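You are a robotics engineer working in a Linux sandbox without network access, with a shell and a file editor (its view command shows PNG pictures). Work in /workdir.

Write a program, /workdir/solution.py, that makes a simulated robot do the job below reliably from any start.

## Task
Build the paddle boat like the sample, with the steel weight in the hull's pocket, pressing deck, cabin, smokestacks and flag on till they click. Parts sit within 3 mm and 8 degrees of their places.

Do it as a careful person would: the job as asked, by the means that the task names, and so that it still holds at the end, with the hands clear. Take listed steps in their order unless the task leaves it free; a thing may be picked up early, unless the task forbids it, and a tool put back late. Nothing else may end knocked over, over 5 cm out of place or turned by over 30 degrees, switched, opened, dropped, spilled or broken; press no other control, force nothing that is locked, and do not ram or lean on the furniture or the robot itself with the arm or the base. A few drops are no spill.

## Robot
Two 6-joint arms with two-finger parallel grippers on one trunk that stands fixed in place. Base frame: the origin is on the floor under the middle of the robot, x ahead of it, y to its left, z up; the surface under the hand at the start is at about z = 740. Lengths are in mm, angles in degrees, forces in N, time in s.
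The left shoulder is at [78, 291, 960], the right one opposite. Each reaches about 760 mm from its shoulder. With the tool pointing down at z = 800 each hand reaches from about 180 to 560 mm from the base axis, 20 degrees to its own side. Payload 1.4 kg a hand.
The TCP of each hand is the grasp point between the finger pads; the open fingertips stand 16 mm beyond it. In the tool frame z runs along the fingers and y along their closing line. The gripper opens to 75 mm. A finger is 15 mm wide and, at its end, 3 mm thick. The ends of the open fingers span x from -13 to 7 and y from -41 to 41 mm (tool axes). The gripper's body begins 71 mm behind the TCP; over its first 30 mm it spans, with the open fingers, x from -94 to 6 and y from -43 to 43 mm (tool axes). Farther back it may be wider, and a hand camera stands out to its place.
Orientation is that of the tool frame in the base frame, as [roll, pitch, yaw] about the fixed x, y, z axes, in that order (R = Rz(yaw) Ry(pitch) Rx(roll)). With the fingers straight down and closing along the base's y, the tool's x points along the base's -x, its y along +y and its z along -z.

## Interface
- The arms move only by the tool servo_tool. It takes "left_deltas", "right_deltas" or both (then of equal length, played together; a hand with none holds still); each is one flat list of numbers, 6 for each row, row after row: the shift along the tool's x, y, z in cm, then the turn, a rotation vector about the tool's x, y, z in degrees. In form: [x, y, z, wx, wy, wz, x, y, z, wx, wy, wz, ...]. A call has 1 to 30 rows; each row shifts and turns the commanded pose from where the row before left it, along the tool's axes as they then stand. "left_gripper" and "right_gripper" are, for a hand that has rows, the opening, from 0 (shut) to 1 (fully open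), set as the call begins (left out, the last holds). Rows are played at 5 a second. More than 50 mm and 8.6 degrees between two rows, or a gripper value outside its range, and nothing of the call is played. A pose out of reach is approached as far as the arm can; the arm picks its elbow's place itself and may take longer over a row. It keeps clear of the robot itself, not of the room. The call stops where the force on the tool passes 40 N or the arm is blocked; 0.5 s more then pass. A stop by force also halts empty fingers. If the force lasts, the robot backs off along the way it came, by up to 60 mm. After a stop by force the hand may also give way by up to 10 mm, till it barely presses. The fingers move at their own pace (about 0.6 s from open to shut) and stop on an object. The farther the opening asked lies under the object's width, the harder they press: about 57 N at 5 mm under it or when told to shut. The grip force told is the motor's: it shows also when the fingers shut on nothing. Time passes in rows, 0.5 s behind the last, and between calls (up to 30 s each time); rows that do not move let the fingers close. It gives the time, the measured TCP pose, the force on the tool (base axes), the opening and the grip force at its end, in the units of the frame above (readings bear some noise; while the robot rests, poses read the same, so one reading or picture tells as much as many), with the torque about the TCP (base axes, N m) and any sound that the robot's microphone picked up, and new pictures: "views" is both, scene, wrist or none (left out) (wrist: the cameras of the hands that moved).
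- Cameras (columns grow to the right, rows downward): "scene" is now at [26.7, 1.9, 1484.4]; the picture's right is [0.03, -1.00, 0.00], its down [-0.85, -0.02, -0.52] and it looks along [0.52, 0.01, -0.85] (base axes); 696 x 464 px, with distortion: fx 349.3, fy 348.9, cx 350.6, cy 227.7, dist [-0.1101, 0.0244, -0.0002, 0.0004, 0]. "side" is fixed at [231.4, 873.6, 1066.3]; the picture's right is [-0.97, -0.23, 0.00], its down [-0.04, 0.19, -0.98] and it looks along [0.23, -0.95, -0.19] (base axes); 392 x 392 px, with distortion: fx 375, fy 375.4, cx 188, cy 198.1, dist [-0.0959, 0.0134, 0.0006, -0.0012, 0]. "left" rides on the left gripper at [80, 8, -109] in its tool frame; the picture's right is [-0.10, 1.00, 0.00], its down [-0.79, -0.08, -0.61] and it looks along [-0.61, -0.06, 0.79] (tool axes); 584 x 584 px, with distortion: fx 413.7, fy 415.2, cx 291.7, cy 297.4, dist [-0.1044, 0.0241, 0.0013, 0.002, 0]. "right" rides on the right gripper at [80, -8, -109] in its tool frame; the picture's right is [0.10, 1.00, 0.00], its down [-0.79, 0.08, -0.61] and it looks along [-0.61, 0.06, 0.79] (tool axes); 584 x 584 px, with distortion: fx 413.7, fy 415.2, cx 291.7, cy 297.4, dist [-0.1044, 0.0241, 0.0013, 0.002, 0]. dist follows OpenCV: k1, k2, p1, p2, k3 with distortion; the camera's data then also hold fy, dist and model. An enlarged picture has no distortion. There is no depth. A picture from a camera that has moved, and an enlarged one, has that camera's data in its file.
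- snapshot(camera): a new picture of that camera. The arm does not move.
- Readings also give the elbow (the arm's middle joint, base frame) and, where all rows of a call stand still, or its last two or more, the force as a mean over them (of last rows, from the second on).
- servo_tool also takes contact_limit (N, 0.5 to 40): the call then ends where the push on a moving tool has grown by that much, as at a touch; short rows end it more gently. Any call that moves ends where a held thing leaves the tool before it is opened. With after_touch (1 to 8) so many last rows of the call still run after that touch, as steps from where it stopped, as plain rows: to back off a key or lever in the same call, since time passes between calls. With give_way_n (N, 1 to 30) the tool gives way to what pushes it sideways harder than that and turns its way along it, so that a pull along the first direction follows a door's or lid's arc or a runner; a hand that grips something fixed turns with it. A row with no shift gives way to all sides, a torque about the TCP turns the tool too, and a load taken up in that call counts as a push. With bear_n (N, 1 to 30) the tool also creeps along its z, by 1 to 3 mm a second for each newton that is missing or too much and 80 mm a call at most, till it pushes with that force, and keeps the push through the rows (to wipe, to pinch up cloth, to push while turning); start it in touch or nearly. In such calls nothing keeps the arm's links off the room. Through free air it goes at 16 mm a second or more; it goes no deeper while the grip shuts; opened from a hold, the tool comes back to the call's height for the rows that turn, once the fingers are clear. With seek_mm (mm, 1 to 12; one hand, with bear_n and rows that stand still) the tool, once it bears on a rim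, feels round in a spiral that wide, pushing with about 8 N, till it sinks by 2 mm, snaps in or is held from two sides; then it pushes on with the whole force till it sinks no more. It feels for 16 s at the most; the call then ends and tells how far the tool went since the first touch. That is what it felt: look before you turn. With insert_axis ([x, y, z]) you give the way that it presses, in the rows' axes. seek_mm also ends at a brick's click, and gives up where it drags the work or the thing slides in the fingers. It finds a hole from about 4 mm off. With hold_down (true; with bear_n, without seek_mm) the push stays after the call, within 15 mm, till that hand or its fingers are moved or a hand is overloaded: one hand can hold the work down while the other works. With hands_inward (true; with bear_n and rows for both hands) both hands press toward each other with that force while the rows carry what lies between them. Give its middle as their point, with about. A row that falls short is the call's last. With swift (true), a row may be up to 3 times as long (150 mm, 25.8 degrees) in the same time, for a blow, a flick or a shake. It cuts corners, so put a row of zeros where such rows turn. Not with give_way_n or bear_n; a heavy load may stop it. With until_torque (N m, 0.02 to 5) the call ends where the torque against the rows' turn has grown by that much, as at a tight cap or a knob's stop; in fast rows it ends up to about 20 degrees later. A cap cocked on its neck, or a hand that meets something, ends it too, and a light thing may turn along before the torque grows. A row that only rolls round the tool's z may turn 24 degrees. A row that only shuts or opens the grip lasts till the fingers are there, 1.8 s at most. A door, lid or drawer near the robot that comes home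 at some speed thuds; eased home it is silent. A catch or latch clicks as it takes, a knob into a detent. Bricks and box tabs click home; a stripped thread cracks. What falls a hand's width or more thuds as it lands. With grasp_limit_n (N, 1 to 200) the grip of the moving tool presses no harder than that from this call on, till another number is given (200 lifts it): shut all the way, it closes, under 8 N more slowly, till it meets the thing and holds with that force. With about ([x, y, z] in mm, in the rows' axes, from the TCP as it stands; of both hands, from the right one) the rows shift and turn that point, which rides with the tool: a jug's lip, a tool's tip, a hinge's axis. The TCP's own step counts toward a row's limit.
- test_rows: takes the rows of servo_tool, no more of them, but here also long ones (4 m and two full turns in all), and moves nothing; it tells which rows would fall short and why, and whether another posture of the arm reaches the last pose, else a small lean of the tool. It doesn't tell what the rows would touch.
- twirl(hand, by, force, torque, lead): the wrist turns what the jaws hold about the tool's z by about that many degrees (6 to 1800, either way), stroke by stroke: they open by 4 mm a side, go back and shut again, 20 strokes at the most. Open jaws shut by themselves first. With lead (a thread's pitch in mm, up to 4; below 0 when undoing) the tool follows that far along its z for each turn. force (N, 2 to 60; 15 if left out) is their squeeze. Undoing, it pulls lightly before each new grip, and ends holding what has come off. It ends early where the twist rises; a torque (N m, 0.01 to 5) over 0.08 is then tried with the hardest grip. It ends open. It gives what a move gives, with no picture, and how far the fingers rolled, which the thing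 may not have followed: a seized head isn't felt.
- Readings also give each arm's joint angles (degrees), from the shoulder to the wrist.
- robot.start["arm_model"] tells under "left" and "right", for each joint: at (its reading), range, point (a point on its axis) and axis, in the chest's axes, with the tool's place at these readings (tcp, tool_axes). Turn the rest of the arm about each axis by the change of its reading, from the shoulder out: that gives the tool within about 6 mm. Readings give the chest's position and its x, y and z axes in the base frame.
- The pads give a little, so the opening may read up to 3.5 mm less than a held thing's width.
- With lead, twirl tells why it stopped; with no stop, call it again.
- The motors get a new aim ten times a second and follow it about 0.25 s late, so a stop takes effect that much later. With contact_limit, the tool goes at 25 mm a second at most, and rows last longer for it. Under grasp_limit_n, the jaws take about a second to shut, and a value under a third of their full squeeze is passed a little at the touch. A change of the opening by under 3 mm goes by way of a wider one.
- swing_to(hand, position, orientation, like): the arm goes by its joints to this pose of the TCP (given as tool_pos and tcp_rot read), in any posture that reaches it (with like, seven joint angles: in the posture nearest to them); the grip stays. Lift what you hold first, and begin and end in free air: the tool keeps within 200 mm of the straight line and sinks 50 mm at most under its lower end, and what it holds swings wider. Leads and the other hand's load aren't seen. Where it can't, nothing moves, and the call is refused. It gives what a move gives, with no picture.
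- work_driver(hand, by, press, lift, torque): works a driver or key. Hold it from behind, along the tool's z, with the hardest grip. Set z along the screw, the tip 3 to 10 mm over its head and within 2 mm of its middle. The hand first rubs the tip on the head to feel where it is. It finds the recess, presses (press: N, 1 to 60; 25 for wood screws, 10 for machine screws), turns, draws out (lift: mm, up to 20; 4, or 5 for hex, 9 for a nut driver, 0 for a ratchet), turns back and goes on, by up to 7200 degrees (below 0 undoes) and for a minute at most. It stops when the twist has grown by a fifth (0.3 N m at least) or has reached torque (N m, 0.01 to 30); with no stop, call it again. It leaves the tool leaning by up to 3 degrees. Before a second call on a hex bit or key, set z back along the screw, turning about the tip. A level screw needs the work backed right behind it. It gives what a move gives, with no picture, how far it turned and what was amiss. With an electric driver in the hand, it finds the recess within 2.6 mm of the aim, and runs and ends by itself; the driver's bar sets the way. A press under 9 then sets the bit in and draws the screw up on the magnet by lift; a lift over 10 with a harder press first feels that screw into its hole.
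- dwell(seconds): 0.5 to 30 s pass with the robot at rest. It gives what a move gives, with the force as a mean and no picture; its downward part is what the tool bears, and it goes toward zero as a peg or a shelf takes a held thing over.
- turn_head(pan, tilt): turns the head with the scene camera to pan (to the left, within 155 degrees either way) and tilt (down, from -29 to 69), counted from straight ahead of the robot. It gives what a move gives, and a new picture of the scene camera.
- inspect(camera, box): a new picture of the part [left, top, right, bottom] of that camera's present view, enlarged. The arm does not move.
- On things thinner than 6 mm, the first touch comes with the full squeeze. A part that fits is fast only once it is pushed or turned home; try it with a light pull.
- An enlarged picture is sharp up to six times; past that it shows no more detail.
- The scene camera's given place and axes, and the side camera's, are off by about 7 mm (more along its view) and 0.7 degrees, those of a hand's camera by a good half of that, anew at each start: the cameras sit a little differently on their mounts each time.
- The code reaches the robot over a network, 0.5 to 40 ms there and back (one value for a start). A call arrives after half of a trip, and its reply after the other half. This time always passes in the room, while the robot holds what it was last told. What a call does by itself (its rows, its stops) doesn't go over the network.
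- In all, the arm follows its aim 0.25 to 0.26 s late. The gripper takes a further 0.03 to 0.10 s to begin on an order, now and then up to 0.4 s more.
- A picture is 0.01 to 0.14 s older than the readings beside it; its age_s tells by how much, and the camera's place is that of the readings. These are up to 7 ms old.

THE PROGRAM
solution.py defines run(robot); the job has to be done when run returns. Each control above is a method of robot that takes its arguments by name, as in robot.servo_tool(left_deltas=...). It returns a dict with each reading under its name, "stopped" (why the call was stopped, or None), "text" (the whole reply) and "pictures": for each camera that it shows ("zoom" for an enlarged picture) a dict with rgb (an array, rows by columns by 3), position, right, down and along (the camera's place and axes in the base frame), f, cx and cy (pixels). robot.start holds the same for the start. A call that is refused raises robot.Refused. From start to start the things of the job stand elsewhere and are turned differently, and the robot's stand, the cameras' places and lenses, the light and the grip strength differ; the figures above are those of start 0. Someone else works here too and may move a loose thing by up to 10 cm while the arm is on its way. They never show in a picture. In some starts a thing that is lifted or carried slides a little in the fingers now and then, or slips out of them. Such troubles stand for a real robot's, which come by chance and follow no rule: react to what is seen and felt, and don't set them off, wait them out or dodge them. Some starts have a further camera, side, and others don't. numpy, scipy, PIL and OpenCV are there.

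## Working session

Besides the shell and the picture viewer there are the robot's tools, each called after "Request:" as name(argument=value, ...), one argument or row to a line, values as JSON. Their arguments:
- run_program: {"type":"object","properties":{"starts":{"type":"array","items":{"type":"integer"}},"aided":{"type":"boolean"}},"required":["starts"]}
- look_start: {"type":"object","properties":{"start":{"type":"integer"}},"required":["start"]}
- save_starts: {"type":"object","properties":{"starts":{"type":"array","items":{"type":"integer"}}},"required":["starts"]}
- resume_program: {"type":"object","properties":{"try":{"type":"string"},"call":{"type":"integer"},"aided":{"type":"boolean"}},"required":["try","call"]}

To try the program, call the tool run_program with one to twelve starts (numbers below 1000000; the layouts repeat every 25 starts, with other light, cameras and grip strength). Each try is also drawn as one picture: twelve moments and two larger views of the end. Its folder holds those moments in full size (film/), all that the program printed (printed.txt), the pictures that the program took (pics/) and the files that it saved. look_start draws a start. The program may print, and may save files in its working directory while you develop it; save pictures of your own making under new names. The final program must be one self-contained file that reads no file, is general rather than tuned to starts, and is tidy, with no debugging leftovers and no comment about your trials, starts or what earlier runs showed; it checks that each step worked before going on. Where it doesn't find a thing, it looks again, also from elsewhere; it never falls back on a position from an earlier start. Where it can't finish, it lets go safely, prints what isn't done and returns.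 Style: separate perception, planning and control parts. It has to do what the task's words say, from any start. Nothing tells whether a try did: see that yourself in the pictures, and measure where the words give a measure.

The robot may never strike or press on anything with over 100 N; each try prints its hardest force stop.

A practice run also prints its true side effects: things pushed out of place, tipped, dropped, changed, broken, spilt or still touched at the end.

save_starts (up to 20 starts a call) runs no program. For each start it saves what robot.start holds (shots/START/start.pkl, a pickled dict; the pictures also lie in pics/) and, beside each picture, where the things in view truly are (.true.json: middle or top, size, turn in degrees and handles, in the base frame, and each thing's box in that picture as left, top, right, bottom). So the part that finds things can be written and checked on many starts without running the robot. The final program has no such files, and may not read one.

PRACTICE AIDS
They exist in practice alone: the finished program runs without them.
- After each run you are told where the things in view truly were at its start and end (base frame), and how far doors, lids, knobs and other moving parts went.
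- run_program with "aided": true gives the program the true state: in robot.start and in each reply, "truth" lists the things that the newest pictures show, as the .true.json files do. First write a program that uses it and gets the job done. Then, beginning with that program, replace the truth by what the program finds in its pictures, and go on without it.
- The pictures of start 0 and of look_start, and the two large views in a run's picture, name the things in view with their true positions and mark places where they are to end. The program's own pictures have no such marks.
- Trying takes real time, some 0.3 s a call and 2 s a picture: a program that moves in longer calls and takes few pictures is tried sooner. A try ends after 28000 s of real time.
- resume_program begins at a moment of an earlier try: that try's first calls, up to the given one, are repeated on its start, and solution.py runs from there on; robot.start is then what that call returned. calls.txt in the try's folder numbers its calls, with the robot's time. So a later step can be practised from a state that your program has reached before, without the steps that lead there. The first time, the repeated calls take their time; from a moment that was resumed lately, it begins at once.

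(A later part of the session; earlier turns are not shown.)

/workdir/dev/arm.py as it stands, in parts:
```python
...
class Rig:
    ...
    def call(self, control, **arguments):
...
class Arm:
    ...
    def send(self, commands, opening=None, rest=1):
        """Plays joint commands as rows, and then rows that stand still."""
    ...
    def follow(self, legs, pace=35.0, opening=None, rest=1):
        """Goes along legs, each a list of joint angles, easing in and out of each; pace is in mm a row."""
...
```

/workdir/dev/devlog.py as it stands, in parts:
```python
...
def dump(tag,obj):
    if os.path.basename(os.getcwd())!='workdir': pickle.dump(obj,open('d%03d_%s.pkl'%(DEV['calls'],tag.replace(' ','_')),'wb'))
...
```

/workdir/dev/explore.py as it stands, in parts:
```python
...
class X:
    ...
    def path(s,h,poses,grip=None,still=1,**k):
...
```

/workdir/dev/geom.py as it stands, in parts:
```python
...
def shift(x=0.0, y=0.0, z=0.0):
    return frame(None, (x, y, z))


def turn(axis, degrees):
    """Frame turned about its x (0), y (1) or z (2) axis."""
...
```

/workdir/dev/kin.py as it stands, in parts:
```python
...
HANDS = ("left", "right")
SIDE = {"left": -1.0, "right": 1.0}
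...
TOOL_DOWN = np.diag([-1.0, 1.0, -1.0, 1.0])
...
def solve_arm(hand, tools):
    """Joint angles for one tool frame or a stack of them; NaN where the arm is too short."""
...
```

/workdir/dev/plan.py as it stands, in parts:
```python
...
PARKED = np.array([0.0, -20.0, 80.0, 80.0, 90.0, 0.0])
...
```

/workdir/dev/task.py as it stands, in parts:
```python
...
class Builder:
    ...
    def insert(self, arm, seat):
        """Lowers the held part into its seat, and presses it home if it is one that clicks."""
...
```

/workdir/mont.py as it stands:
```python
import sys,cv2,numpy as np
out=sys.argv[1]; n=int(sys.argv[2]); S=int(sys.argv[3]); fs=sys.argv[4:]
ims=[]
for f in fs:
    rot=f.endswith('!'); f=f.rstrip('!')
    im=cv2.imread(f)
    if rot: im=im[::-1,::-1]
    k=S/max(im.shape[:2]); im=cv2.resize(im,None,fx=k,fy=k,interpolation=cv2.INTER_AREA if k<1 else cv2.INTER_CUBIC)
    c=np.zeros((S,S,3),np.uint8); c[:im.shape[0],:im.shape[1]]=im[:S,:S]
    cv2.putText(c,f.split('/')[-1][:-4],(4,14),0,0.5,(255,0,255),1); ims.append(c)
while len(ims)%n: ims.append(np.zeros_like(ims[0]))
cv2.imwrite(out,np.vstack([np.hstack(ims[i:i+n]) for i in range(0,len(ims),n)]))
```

Request:
run_program(
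  starts=[0],
)

```text
start 0: the program crashed; ended at 170 s after 129 calls; force stops 0; side effects: boat deck is still touched; picture: runs/009_start0/film.png
truly, at the start (base frame, mm): steel weight middle [358.0, 34.0, 757.0], turned -34.0 degrees; paddle wheel axle middle [408.0, 253.0, 770.0], turned 130.0 degrees; orange life ring middle [375.0, 105.0, 757.0], turned -118.0 degrees; white deck middle [591.0, 246.0, 764.0], turned -102.0 degrees; yellow cabin middle [465.0, 232.0, 768.0], turned -85.0 degrees; red smokestack middle [342.0, -89.0, 765.0], turned 144.0 degrees; red smokestack middle [466.0, -278.0, 765.0], turned -60.0 degrees; green flag middle [392.0, -266.0, 775.0], turned 78.0 degrees; blue hull middle [475.0, 56.0, 766.0], turned -90.0 degrees; boat work board middle [468.0, 50.0, 750.0], turned -90.0 degrees; sample boat middle [545.0, -193.0, 793.0], turned -90.0 degrees; red pennant middle [370.0, 495.0, 782.0], turned -90.0 degrees; yellow hopper middle [440.0, 498.0, 773.0], turned -90.0 degrees
truly, at the end (base frame, mm): steel weight middle [475.0, 76.0, 763.0], turned -90.0 degrees; paddle wheel axle middle [475.0, 76.0, 773.0], turned 90.0 degrees; orange life ring middle [375.0, 105.0, 757.0], turned -118.0 degrees; white deck middle [475.0, 57.0, 788.0], turned -90.0 degrees; yellow cabin middle [465.0, 232.0, 768.0], turned -85.0 degrees; red smokestack middle [342.0, -89.0, 765.0], turned 144.0 degrees; red smokestack middle [466.0, -278.0, 765.0], turned -60.0 degrees; green flag middle [392.0, -266.0, 775.0], turned 78.0 degrees; blue hull middle [475.0, 57.0, 766.0], turned -90.0 degrees; boat work board middle [467.0, 50.0, 750.0], turned -90.0 degrees; sample boat middle [545.0, -193.0, 793.0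], turned -90.0 degrees; yellow hopper middle [440.0, 498.0, 773.0], turned -90.0 degrees; red pennant middle [370.0, 495.0, 782.0], turned -90.0 degrees
deck: stopped in row 4 (left hand): the arm was blocked; the commanded pose is now the measured one
Traceback (most recent call last):
  File "/workdir/dev/task.py", line 199, in mount
    if self.place(transfer):
       ~~~~~~~~~~^^^^^^^^^^
  File "/workdir/dev/task.py", line 178, in place
    clicked = self.insert(arm, seat)
  File "/workdir/dev/task.py", line 147, in insert
    arm.push([0, 0, -force], point, goal)
    ~~~~~~~~^^^^^^^^^^^^^^^^^^^^^^^^^^^^^
  File "/workdir/dev/arm.py", line 161, in push
    self.send(list(np.linspace(self.command, target, count + 1)[1:]))
    ~~~~~~~~~^^^^^^^^^^^^^^^^^^^^^^^^^^^^^^^^^^^^^^^^^^^^^^^^^^^^^^^^
  File "/workdir/dev/arm.py", line 90, in send
    raise Setback(reply["stopped"] or "a row was out of reach")
arm.Setback: stopped in row 4 (left hand): the arm was blocked; the commanded pose is now the measured one

During handling of the above exception, another exception occurred:

Traceback (most recent call last):
  File "solution.py", line 7, in run
    b.build()
    ~~~~~~~^^
  File "/workdir/dev/task.py", line 211, in build
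    if not self.mount(kind, seat):
           ~~~~~~~~~~^^^^^^^^^^^^
  File "/workdir/dev/task.py", line 204, in mount
    self.recover()
    ~~~~~~~~~~~~^^
  File "/workdir/dev/task.py", line 189, in recover
    raise RuntimeError("holding")
RuntimeError: holding
```

```bash
cd /workdir && cat runs/009_start0/log.txt; ls runs/009_start0
```

```text
 10     8 head 0.94
 10     8   found cabin 0.84 [-175.3   -9.8   15.7] lean 0 up 1.0
 10     8   found paddle wheel axle 0.96 [-195.6  -67.5   17.9] lean 0 up 1.0
 10     8   found smokestack 0.89 [ 144.8 -133.1   13.5] lean 0 up 1.0
 10     8   found smokestack 0.87 [333.2  -9.6  13.5] lean 0 up 1.0
 10     8   found life ring 0.76 [ -48.5 -100.     5. ] lean 0 up 1.0
 10     8   found flag 0.92 [321.3 -83.3  23.4] lean 0 up 1.0
 10     8   found deck 0.96 [-189.6  116.1   11.7] lean 0 up 1.0
 10     8   found steel weight 0.63 [  21.9 -116.7    5.5] lean 0 up 1.0
 12    16 >> taken
 12    16 mount [-1.8 -0.4  5.2 -0.  -0.1 -0.1] [97.8 99.9]
 12    16 boats 0.93 [1011.2]
 12    16   camera [14.6  4.6  2.5  4.2 -1.6 -0. ]
 14    20 >> taken
 14    20 boats 0.93 [1317.7]
 14    20   camera [-0.6  0.2  0.6  0.1  0.   0.1]
 16    27 >> taken
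 16    27 boats 0.95 [1190.4   66.9]
 16    27   camera [ 0.8 -0.   0.   0.3 -0.3 -0.2]
 16    27 calibrated left 3 [-0.1  0.1  0.1  4.2 -0.8 -1.3 20.6 -0.2 -5.   0.1 -1.   0.3 -0.  -0.   0.   0.  -0.1 -0. ]
 19    36 >> taken
 19    36 mount [-0.6  0.  -2.5 -0.1 -0.2 -0.2] [ 97.8 100. ]
 19    36 boats 0.79 [962.5]
 19    36   camera [-9.2  1.5  4.3  0.3  1.5 -3. ]
 21    41 >> taken
 21    41 boats 0.89 [1362.2]
 21    41   camera [-1.6  0.  -1.2 -0.   0.3  0.1]
 23    48 >> taken
 23    48 boats 0.86 [1260.3]
 23    48   camera [ 0.6 -0.3 -0.5 -0.1  0.  -0. ]
 23    48 calibrated right 3 [ 0.   0.1  0.2 -0.8  0.7 -3.2  2.6  1.7  0.7 -0.1 -0.9  0.2 -0.1 -0.  -0.1  0.   0.   0. ]
 23    48 checkpoint cpu 8
 23    48 PLAN steel weight left 0.59 final True w 18 42.00 34.00 [  21.9 -116.7    5.5] tilt [4.9 5. ]
 26    58 sight steel weight 0.93 1 [ 0.9 -1.3 -0.4  0.1  0.4 -0.2] [90.2]
 26    58   camera [ 0.   0.3 -0.6 -0.1 -0.  -0. ]
 27    59   settle 0 [ 0.1 -0.5  2.2 -0.1  0.   0.1]
 28    59 sight steel weight 0.89 1 [ 0.3 -0.1 -0.2  0.1  0.2  0.1] [88.1]
 28    59   camera [-0.   0.1 -0.2 -0.  -0.  -0. ]
 33    64   settle 4 [ 0.6  0.2  0.7 -0.   0.  -0.1]
 34    65 gripped 17.10 18
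 37    71 sight steel weight 1.00 1 [ 0.9 -0.2  0.5  0.2  1.1  0.1] [99.5 96.3]
 37    71   camera [-0.1 -0.7 -0.2 -0.   0.   0.1]
 45    79   settle 7 [ 0.7  1.   2.1  0.  -0.2  0.1]
 46    79 sight steel weight 1.00 1 [ 0.1 -0.1 -0.2  0.  -0.1 -0.1] [100.   90.2]
 46    79   camera [-0.1 -0.6  0.3 -0.   0.  -0. ]
 46    79 hover 7.00 [ 0.5  1.1  2.8  0.  -0.1  0.1]
 54    86   settle 7 [-0.3 -0.3  0.9 -0.3  0.1  0.2]
 55    86 sight steel weight 0.97 1 [-0.  -0.  -0.  -0.1 -0.  -0.1] [97.  95.8]
 55    86   camera [-0.  -0.4  0.2 -0.   0.   0. ]
 55    86 hover 7.00 [-0.2 -0.2  1.  -0.3  0.2  0.3]
 56    88 lowered [-1.5 -2.1 -2.7 -0.7  0.4 -0. ] [-2.1  2.1  4. ]
 57    88 sight steel weight 0.97 1 [-0.  -0.   0.   0.   0.  -0.1] [97.  94.6]
 57    88   camera [ 0.1  0.4 -0.5  0.   0.   0. ]
 57    88 seen [-1.4 -2.2 -3.6 -0.7  0.4 -0. ]
 60    91 sight steel weight 0.95 1 [ 1.  -0.8 -4.2 12.5  1.4  0.1] [97.3 90.4]
 60    91   camera [ 0.1 -0.2  0.8 -0.  -0.   0.1]
 60    91 RESULT steel weight [ 2.4  1.4 -0.6] 13.24 clicked False
 60    91 checkpoint cpu 10
 60    91 PLAN paddle wheel axle left 0.29 final True w 6 30.00 30.00 [-195.6  -67.5   17.9] tilt [ 9.9 10. ]
 62    97 sight paddle wheel axle 0.96 1 [ 1.5 -0.5 -0.1 -0.2  0.   0. ] [95.8]
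 62    97   camera [-0.1  0.2 -0.2 -0.  -0.  -0. ]
 64    99   settle 1 [0.1 0.4 0.7 0.1 0.4 0.3]
 65    99 sight paddle wheel axle 0.96 1 [ 0.2 -0.1 -0.1  0.   0.  -0. ] [95.]
 65    99   camera [-0.   0.1 -0.1 -0.  -0.   0. ]
 66   101   settle 0 [0.2 0.5 1.  0.3 0.3 0.1]
 67   102 gripped 4.50 6
 70   107 sight paddle wheel axle 0.93 1 [ 0.2  0.5  0.8  0.3 -0.1  0. ] [89.8 89.8]
 70   107   camera [-0.2  0.2 -0.4 -0.1 -0.   0. ]
 78   115   settle 7 [ 0.4  0.5  0.6  0.1 -0.  -0. ]
 79   115 sight paddle wheel axle 0.94 1 [ 0.1 -0.  -0.  -0.   0.  -0.1] [93.5 80.6]
 79   115   camera [ 0.3 -0.3 -0.2  0.   0.  -0.1]
 79   115 hover 14.00 [ 0.7  0.9  1.1  0.2 -0.1 -0. ]
 86   122   settle 7 [ 0.  -0.1  1.1 -0.1  0.1 -0.2]
 87   122 sight paddle wheel axle 0.94 1 [-0.1 -0.  -0.  -0.   0.   0. ] [93.2 78.6]
 87   122   camera [ 0.   0.3  0.1 -0.1 -0.  -0.1]
 87   122 hover 14.00 [-0.2 -0.7  0.7 -0.1  0.2 -0.2]
 91   126   settle 4 [ 0.2  0.1  0.2  0.1  0.1 -0. ]
 92   126 sight paddle wheel axle 0.93 1 [ 0. -0. -0. -0. -0. -0.] [92.5 83.8]
 92   126   camera [ 0.   0.3 -0.1 -0.   0.  -0. ]
 92   126 hover 14.00 [0.2 0.2 0.1 0.1 0.1 0. ]
 93   128 lowered [-0.6 -1.2 -1.6 -0.   0.1  0.1] [ 0.8 -0.6  3.6]
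 94   128 sight paddle wheel axle 0.95 1 [-0.1 -0.  -0.  -0.  -0.1  0.1] [94.  74.5]
 94   128   camera [ 0.4  0.2 -0.4 -0.   0.   0. ]
 94   128 seen [-0.1 -1.  -1.8  0.   0.1 -0. ]
 97   131 sight paddle wheel axle 0.95 1 [-0.2 -1.2 -0.6  3.   0.2  0.5] [95.4 78.1]
 97   131   camera [-0.5 -0.4  0.2  0.1 -0.1 -0.1]
 97   131 RESULT paddle wheel axle [-0.2 -0.2  1.2] 2.99 clicked False
 97   131 checkpoint cpu 11
 97   131 PLAN deck left 3.15 final True w 44 68.00 68.00 [-189.6  116.1   11.7] tilt [39.7 40. ]
 99   136 sight deck 0.96 1 [-0.9 -0.8  0.1  0.5  0.3  0.1] [95.7]
 99   136   camera [-0.1 -0.2  0.3  0.  -0.  -0.1]
100   138   settle 0 [ 0.4 -0.8 -1.2  0.1 -0.1 -0.1]
101   138 sight deck 0.96 1 [ 0.3 -0.  -0.1 -0.  -0.1  0. ] [96.]
101   138   camera [ 0.1  0.1 -0.  -0.  -0.   0. ]
102   140   settle 0 [-0.1 -0.5 -0.4 -0.4 -0.1  0.1]
103   141 gripped 42.80 44
106   148 sight deck 0.92 1 [-0.  -2.4 -1.7 -0.5  0.2 -0.1] [91.7 83.1 96.2]
106   148   camera [-1.8 -0.2 -1.2  0.1 -0.3  0. ]
114   156   settle 7 [ 0.   0.6  1.2 -0.1  0.1  0.2]
115   156 sight deck 0.90 1 [-0.  -0.2  0.2  0.1  0.  -0. ] [ 89.7  92.3 100. ]
115   156   camera [ 0.7 -0.4  0.5  0.1  0.1  0. ]
115   156 hover 7.00 [ 2.3 -0.3  1.4 -0.3  0.1  0. ]
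122   162   settle 7 [ 0.3  0.2  1.1 -0.2  0.5  0.4]
123   162 sight deck 0.87 1 [ 0.   0.1 -0.1 -0.   0.   0. ] [ 87.2  90.2 100. ]
123   162   camera [ 0.6 -0.3  0.4  0.   0.   0. ]
123   162 hover 7.00 [ 0.4  0.1  1.3 -0.1  0.5  0.4]
124   164 lowered [ 0.2 -0.3 -0.7 -0.3  0.  -0. ] [-4.4  3.2  1.4]
125   164 sight deck 0.92 1 [-0.  -0.  -0.1  0.1  0.  -0.1] [ 91.9  64.8 100. ]
125   164   camera [ 0.1 -0.5  0.2 -0.1  0.  -0.2]
125   164 seen [-0.1 -0.3 -0.6 -0.5  0.2  0. ]
126   166 >> heard: snap
126   166 pushed 6.00 [-0.6  1.4  1.7  0.   0.2  0.2] [1.5 0.3 6.2]
127   167 pushed 12.00 [-0.3  4.   4.2  0.7  0.1  0.4] [ 1.3 -2.  10.7]
128   168 pushed 18.00 [-0.   5.9  6.9  1.3  0.1  0.5] [ 0.6 -1.7 15.5]
129   170 >> stopped in row 4 (left hand): the arm was blocked; the commanded pose is now the measured one
129   170 SETBACK stopped in row 4 (left hand): the arm was blocked; the commanded pose is now the measured one
c023.pkl
c060.pkl
c097.pkl
calls.txt
film
film.png
log.txt
o010_survey.jpg
o012_boats.jpg
o012_mount.jpg
o014_boats.jpg
o016_boats.jpg
o019_boats.jpg
o019_mount.jpg
o021_boats.jpg
o023_boats.jpg
o026_steel_weight.jpg
o028_steel_weight.jpg
o037_steel_weight.jpg
o046_steel_weight.jpg
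o055_steel_weight.jpg
o057_steel_weight.jpg
o060_steel_weight.jpg
o062_paddle_wheel_axle.jpg
o065_paddle_wheel_axle.jpg
o070_paddle_wheel_axle.jpg
o079_paddle_wheel_axle.jpg
o087_paddle_wheel_axle.jpg
o092_paddle_wheel_axle.jpg
o094_paddle_wheel_axle.jpg
o097_paddle_wheel_axle.jpg
o099_deck.jpg
o101_deck.jpg
o106_deck.jpg
o115_deck.jpg
o123_deck.jpg
o125_deck.jpg
pics
printed.txt
solution.py
v012.pkl
v014.pkl
v016.pkl
v019.pkl
v021.pkl
v023.pkl
v026.pkl
v028.pkl
v037.pkl
v046.pkl
v055.pkl
v057.pkl
v060.pkl
v062.pkl
v065.pkl
v070.pkl
v079.pkl
v087.pkl
v092.pkl
v094.pkl
v097.pkl
v099.pkl
v101.pkl
v106.pkl
v115.pkl
v123.pkl
v125.pkl
```

View /workdir/runs/009_start0/film.png

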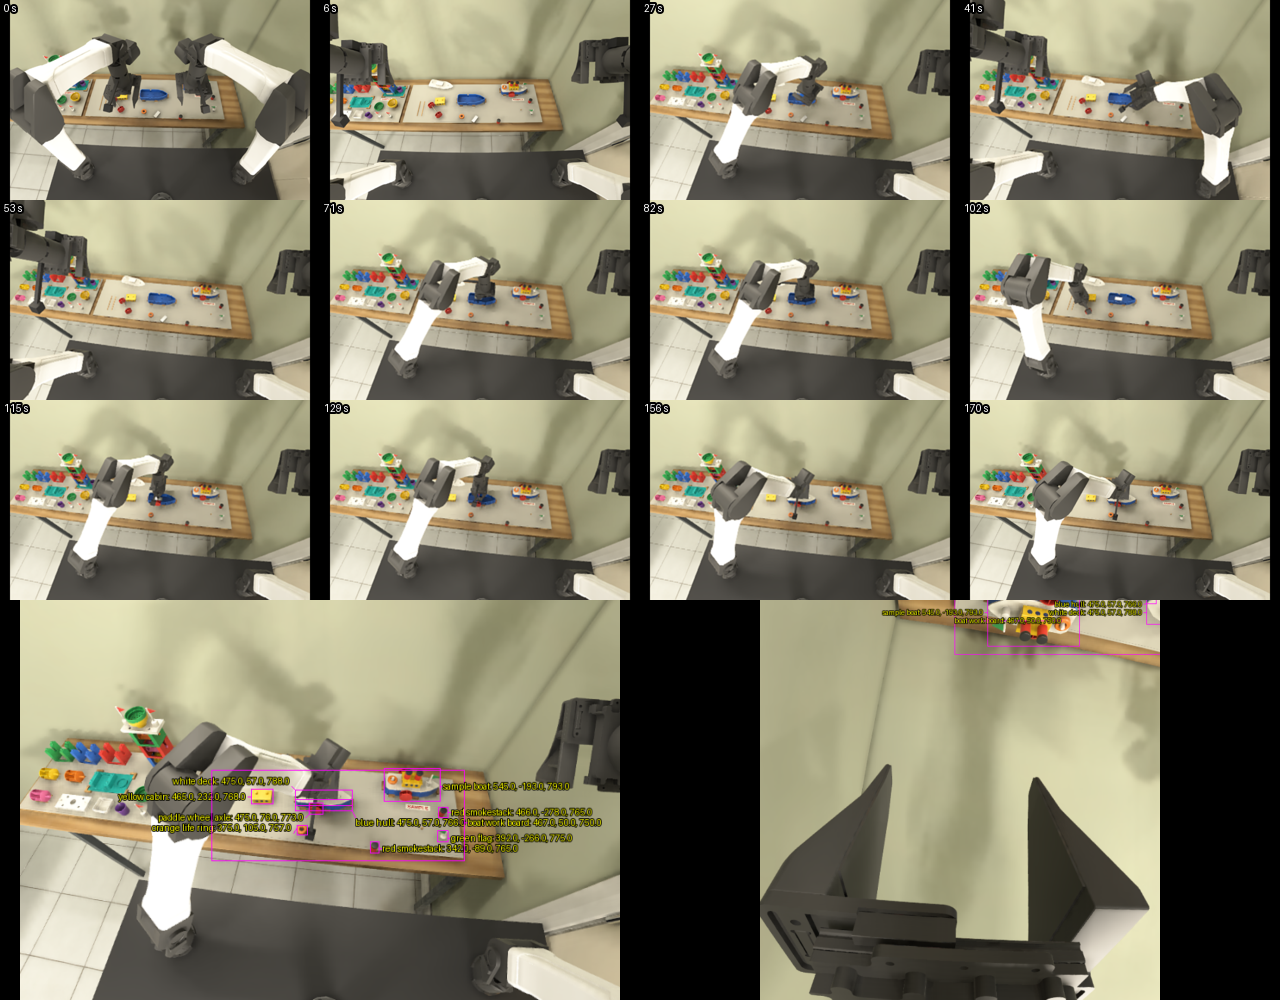

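```bash
cd /workdir && R=runs/009_start0; python mont.py v/a.png 3 520 $R/o028* $R/o055* $R/o057* $R/o060* $R/o092* $R/o097* $R/o101* $R/o123* $R/o125*; sed -n 36,58p $R/calls.txt | cut -c1-250
```

```text
36 71.0 s servo_tool
37 71.0 s inspect
38 72.6 s servo_tool
39 73.5 s servo_tool
40 74.4 s servo_tool
41 75.3 s servo_tool
42 76.2 s servo_tool
43 77.1 s servo_tool
44 78.0 s servo_tool
45 78.9 s servo_tool
46 78.9 s inspect
47 80.1 s servo_tool
48 81.0 s servo_tool
49 81.9 s servo_tool
50 82.8 s servo_tool
51 83.8 s servo_tool
52 84.7 s servo_tool
53 85.6 s servo_tool
54 86.5 s servo_tool
55 86.5 s inspect
56 88.3 s servo_tool
57 88.3 s inspect
58 89.3 s servo_tool
```

View /workdir/v/a.png

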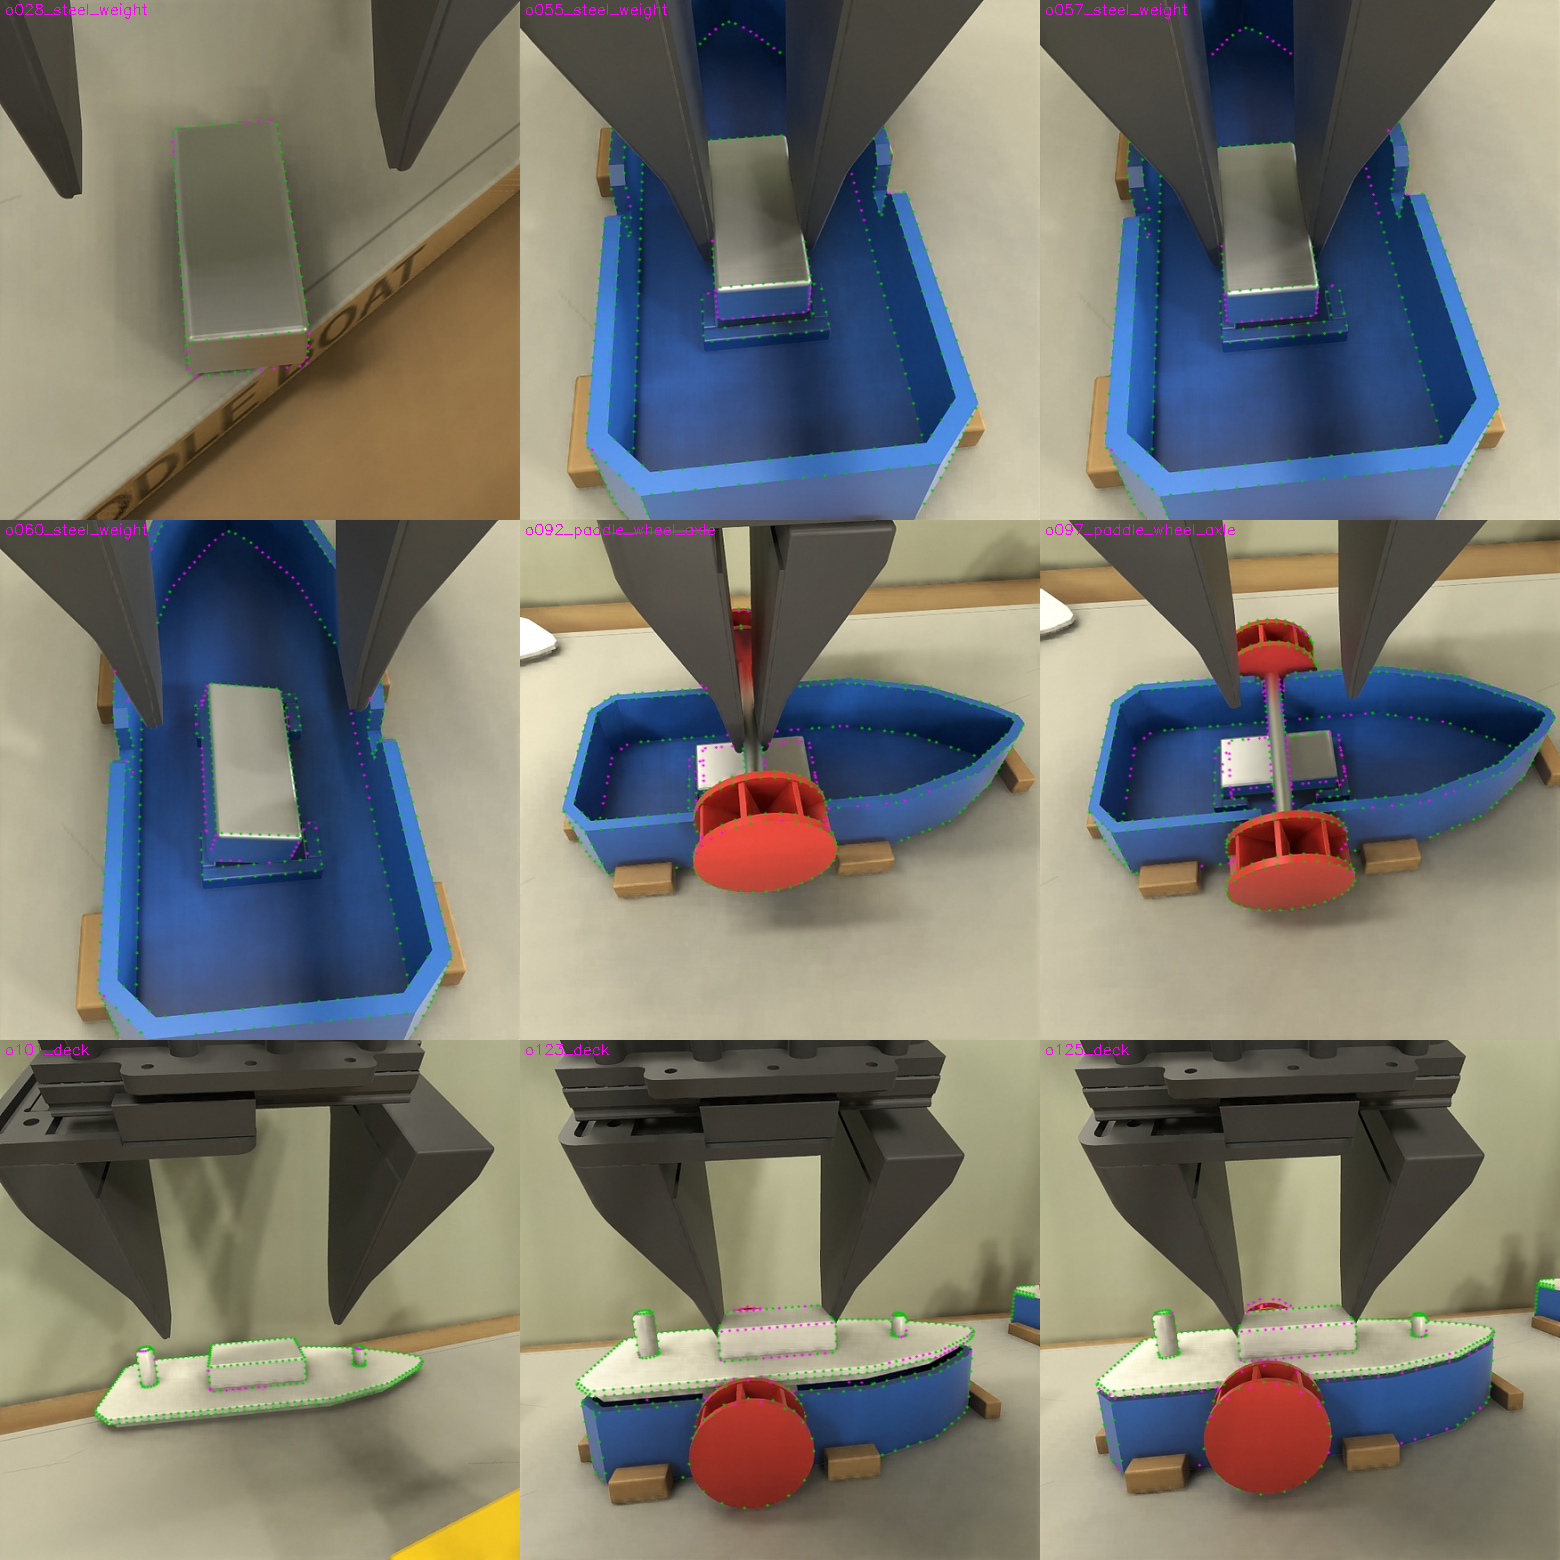

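```bash
cd /workdir && cat > solution.py <<'EOF'
import sys;sys.path.insert(0,'/workdir/dev')
from task import *
def run(robot):
    rig=Rig(robot); D=[]; rng=np.random.default_rng(0)
    for h in HANDS: rig.arms[h].follow([[PARKED]])
    for h in HANDS:
        a=rig.arms[h]
        for P in (shift(450,0,860)@turn(2,20*SIDE[h])@TOOL_DOWN, shift(560,0,860)@turn(2,30*SIDE[h])@turn(1,-35)@TOOL_DOWN):
            q0=solve_arm(h,P); a.follow([[q0]])
            D.append((h,'go',a.command.copy(),a.q.copy()))
            for rep in range(3):
                d=rng.choice([-1,1],6) if rep==0 else -d
                step=[.1,.2,.15][rep]
                if rep<2: 
                    a.send([a.q+d*0.6*DEAD_BAND]); D.append((h,'pre',a.command.copy(),a.q.copy()))
                    for k in range(10):
                        a.send([a.command+d*step*np.array([.6,1,1,1,1,1])]); D.append((h,'step',a.command.copy(),a.q.copy()))
                    rig.call('dwell',seconds=3); D.append((h,'dwell',a.command.copy(),a.q.copy()))
                else:
                    for n in (2,5,10):
                        for sg in (1,-1):
                            c=a.command+sg*d*3
                            a.send(list(np.linspace(a.command,c,n+1)[1:])); D.append((h,'ramp%d'%n,a.command.copy(),a.q.copy()))
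        a.follow([[PARKED]])
    pickle.dump(D,open('D.pkl','wb'))
EOF
```

```text
(no output)
```

Request:
run_program(
  starts=[0,33],
)

```text
start 0: the program crashed; ended at 5 s after 2 calls; force stops 0; side effects: none; picture: runs/010_start0/film.png
truly, at the start (base frame, mm): steel weight middle [358.0, 34.0, 757.0], turned -34.0 degrees; paddle wheel axle middle [408.0, 253.0, 770.0], turned 130.0 degrees; orange life ring middle [375.0, 105.0, 757.0], turned -118.0 degrees; white deck middle [591.0, 246.0, 764.0], turned -102.0 degrees; yellow cabin middle [465.0, 232.0, 768.0], turned -85.0 degrees; red smokestack middle [342.0, -89.0, 765.0], turned 144.0 degrees; red smokestack middle [466.0, -278.0, 765.0], turned -60.0 degrees; green flag middle [392.0, -266.0, 775.0], turned 78.0 degrees; blue hull middle [475.0, 56.0, 766.0], turned -90.0 degrees; boat work board middle [468.0, 50.0, 750.0], turned -90.0 degrees; sample boat middle [545.0, -193.0, 793.0], turned -90.0 degrees; red pennant middle [370.0, 495.0, 782.0], turned -90.0 degrees; yellow hopper middle [440.0, 498.0, 773.0], turned -90.0 degrees
truly, at the end (base frame, mm): steel weight middle [358.0, 34.0, 757.0], turned -34.0 degrees; paddle wheel axle middle [408.0, 253.0, 770.0], turned 130.0 degrees; orange life ring middle [375.0, 105.0, 757.0], turned -118.0 degrees; white deck middle [591.0, 246.0, 764.0], turned -102.0 degrees; yellow cabin middle [465.0, 232.0, 768.0], turned -85.0 degrees; red smokestack middle [342.0, -89.0, 765.0], turned 144.0 degrees; red smokestack middle [466.0, -278.0, 765.0], turned -60.0 degrees; green flag middle [392.0, -266.0, 775.0], turned 78.0 degrees; red pennant middle [370.0, 495.0, 782.0], turned -90.0 degrees
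Traceback (most recent call last):
  File "solution.py", line 9, in run
    q0=solve_arm(h,P); a.follow([[q0]])
                       ~~~~~~~~^^^^^^^^
  File "/workdir/dev/arm.py", line 104, in follow
    count = int(np.ceil(along[-1] + 1.2 * min(along[-1], 1.0)))
ValueError: cannot convert float NaN to integer

start 33: the program crashed; ended at 5 s after 2 calls; force stops 0; side effects: none; picture: runs/010_start33/film.png
truly, at the start (base frame, mm): steel weight middle [460.0, 27.0, 757.0], turned -175.0 degrees; paddle wheel axle middle [421.0, 378.0, 770.0], turned -69.0 degrees; orange life ring middle [610.0, 56.0, 757.0], turned 174.0 degrees; white deck middle [457.0, 247.0, 764.0], turned -116.0 degrees; yellow cabin middle [598.0, 153.0, 768.0], turned 80.0 degrees; red smokestack middle [510.0, -206.0, 765.0], turned -130.0 degrees; red smokestack middle [473.0, -52.0, 765.0], turned -45.0 degrees; green flag middle [432.0, -281.0, 775.0], turned -167.0 degrees; blue hull middle [525.0, 56.0, 766.0], turned -90.0 degrees; boat work board middle [518.0, 50.0, 750.0], turned -90.0 degrees; red pennant middle [420.0, 495.0, 782.0], turned -90.0 degrees; yellow hopper middle [490.0, 498.0, 773.0], turned -90.0 degrees; sample boat middle [595.0, -193.0, 793.0], turned -90.0 degrees; red pennant middle [420.0, 558.0, 782.0], turned -90.0 degrees
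truly, at the end (base frame, mm): steel weight middle [460.0, 27.0, 757.0], turned -175.0 degrees; paddle wheel axle middle [421.0, 378.0, 770.0], turned -69.0 degrees; orange life ring middle [610.0, 56.0, 757.0], turned 174.0 degrees; white deck middle [457.0, 247.0, 764.0], turned -116.0 degrees; yellow cabin middle [598.0, 153.0, 768.0], turned 80.0 degrees; red smokestack middle [510.0, -206.0, 765.0], turned -130.0 degrees; red smokestack middle [473.0, -52.0, 765.0], turned -45.0 degrees; green flag middle [432.0, -281.0, 775.0], turned -167.0 degrees
Traceback (most recent call last):
  File "solution.py", line 9, in run
    q0=solve_arm(h,P); a.follow([[q0]])
                       ~~~~~~~~^^^^^^^^
  File "/workdir/dev/arm.py", line 104, in follow
    count = int(np.ceil(along[-1] + 1.2 * min(along[-1], 1.0)))
ValueError: cannot convert float NaN to integer
```

```bash
cd /workdir && sed -i 's/shift(450,0,860)/shift(430,-130*SIDE[h],860)/; s/shift(560,0,860)/shift(560,-100*SIDE[h],860)/' solution.py && cd dev && python -c "
from kin import *
for h in HANDS:
  for P in (shift(430,-130*SIDE[h],860)@turn(2,20*SIDE[h])@TOOL_DOWN, shift(560,-100*SIDE[h],860)@turn(2,30*SIDE[h])@turn(1,-35)@TOOL_DOWN): print(solve_arm(h,P))"
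```

```text
[24.22113934 44.08837107 70.94859768 64.96303125 90.          4.22113934]
[20.79090313 41.98693652 78.8085467  24.55296822 84.73317835 -7.56502002]
[24.22113934 44.08837107 70.94859768 64.96303125 90.          4.22113934]
[20.79090313 41.98693652 78.8085467  24.55296822 84.73317835 -7.56502002]
```

Request:
run_program(
  starts=[0,33],
)

```text
start 0: the program ran to its end; ended at 176 s after 128 calls; force stops 0; side effects: none; picture: runs/011_start0/film.png
truly, at the start (base frame, mm): steel weight middle [358.0, 34.0, 757.0], turned -34.0 degrees; paddle wheel axle middle [408.0, 253.0, 770.0], turned 130.0 degrees; orange life ring middle [375.0, 105.0, 757.0], turned -118.0 degrees; white deck middle [591.0, 246.0, 764.0], turned -102.0 degrees; yellow cabin middle [465.0, 232.0, 768.0], turned -85.0 degrees; red smokestack middle [342.0, -89.0, 765.0], turned 144.0 degrees; red smokestack middle [466.0, -278.0, 765.0], turned -60.0 degrees; green flag middle [392.0, -266.0, 775.0], turned 78.0 degrees; blue hull middle [475.0, 56.0, 766.0], turned -90.0 degrees; boat work board middle [468.0, 50.0, 750.0], turned -90.0 degrees; sample boat middle [545.0, -193.0, 793.0], turned -90.0 degrees; red pennant middle [370.0, 495.0, 782.0], turned -90.0 degrees; yellow hopper middle [440.0, 498.0, 773.0], turned -90.0 degrees
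truly, at the end (base frame, mm): steel weight middle [358.0, 34.0, 757.0], turned -34.0 degrees; paddle wheel axle middle [408.0, 253.0, 770.0], turned 130.0 degrees; orange life ring middle [375.0, 105.0, 757.0], turned -118.0 degrees; white deck middle [591.0, 246.0, 764.0], turned -102.0 degrees; yellow cabin middle [465.0, 232.0, 768.0], turned -85.0 degrees; red smokestack middle [342.0, -89.0, 765.0], turned 144.0 degrees; red smokestack middle [466.0, -278.0, 765.0], turned -60.0 degrees; green flag middle [392.0, -266.0, 775.0], turned 78.0 degrees; red pennant middle [370.0, 495.0, 782.0], turned -90.0 degrees

start 33: the program ran to its end; ended at 180 s after 128 calls; force stops 0; side effects: none; picture: runs/011_start33/film.png
truly, at the start (base frame, mm): steel weight middle [460.0, 27.0, 757.0], turned -175.0 degrees; paddle wheel axle middle [421.0, 378.0, 770.0], turned -69.0 degrees; orange life ring middle [610.0, 56.0, 757.0], turned 174.0 degrees; white deck middle [457.0, 247.0, 764.0], turned -116.0 degrees; yellow cabin middle [598.0, 153.0, 768.0], turned 80.0 degrees; red smokestack middle [510.0, -206.0, 765.0], turned -130.0 degrees; red smokestack middle [473.0, -52.0, 765.0], turned -45.0 degrees; green flag middle [432.0, -281.0, 775.0], turned -167.0 degrees; blue hull middle [525.0, 56.0, 766.0], turned -90.0 degrees; boat work board middle [518.0, 50.0, 750.0], turned -90.0 degrees; red pennant middle [420.0, 495.0, 782.0], turned -90.0 degrees; yellow hopper middle [490.0, 498.0, 773.0], turned -90.0 degrees; sample boat middle [595.0, -193.0, 793.0], turned -90.0 degrees; red pennant middle [420.0, 558.0, 782.0], turned -90.0 degrees
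truly, at the end (base frame, mm): steel weight middle [460.0, 27.0, 757.0], turned -175.0 degrees; paddle wheel axle middle [421.0, 378.0, 770.0], turned -69.0 degrees; orange life ring middle [610.0, 56.0, 757.0], turned 174.0 degrees; white deck middle [457.0, 247.0, 764.0], turned -116.0 degrees; yellow cabin middle [598.0, 153.0, 768.0], turned 80.0 degrees; red smokestack middle [510.0, -206.0, 765.0], turned -130.0 degrees; red smokestack middle [473.0, -52.0, 765.0], turned -45.0 degrees; green flag middle [432.0, -281.0, 775.0], turned -167.0 degrees
```

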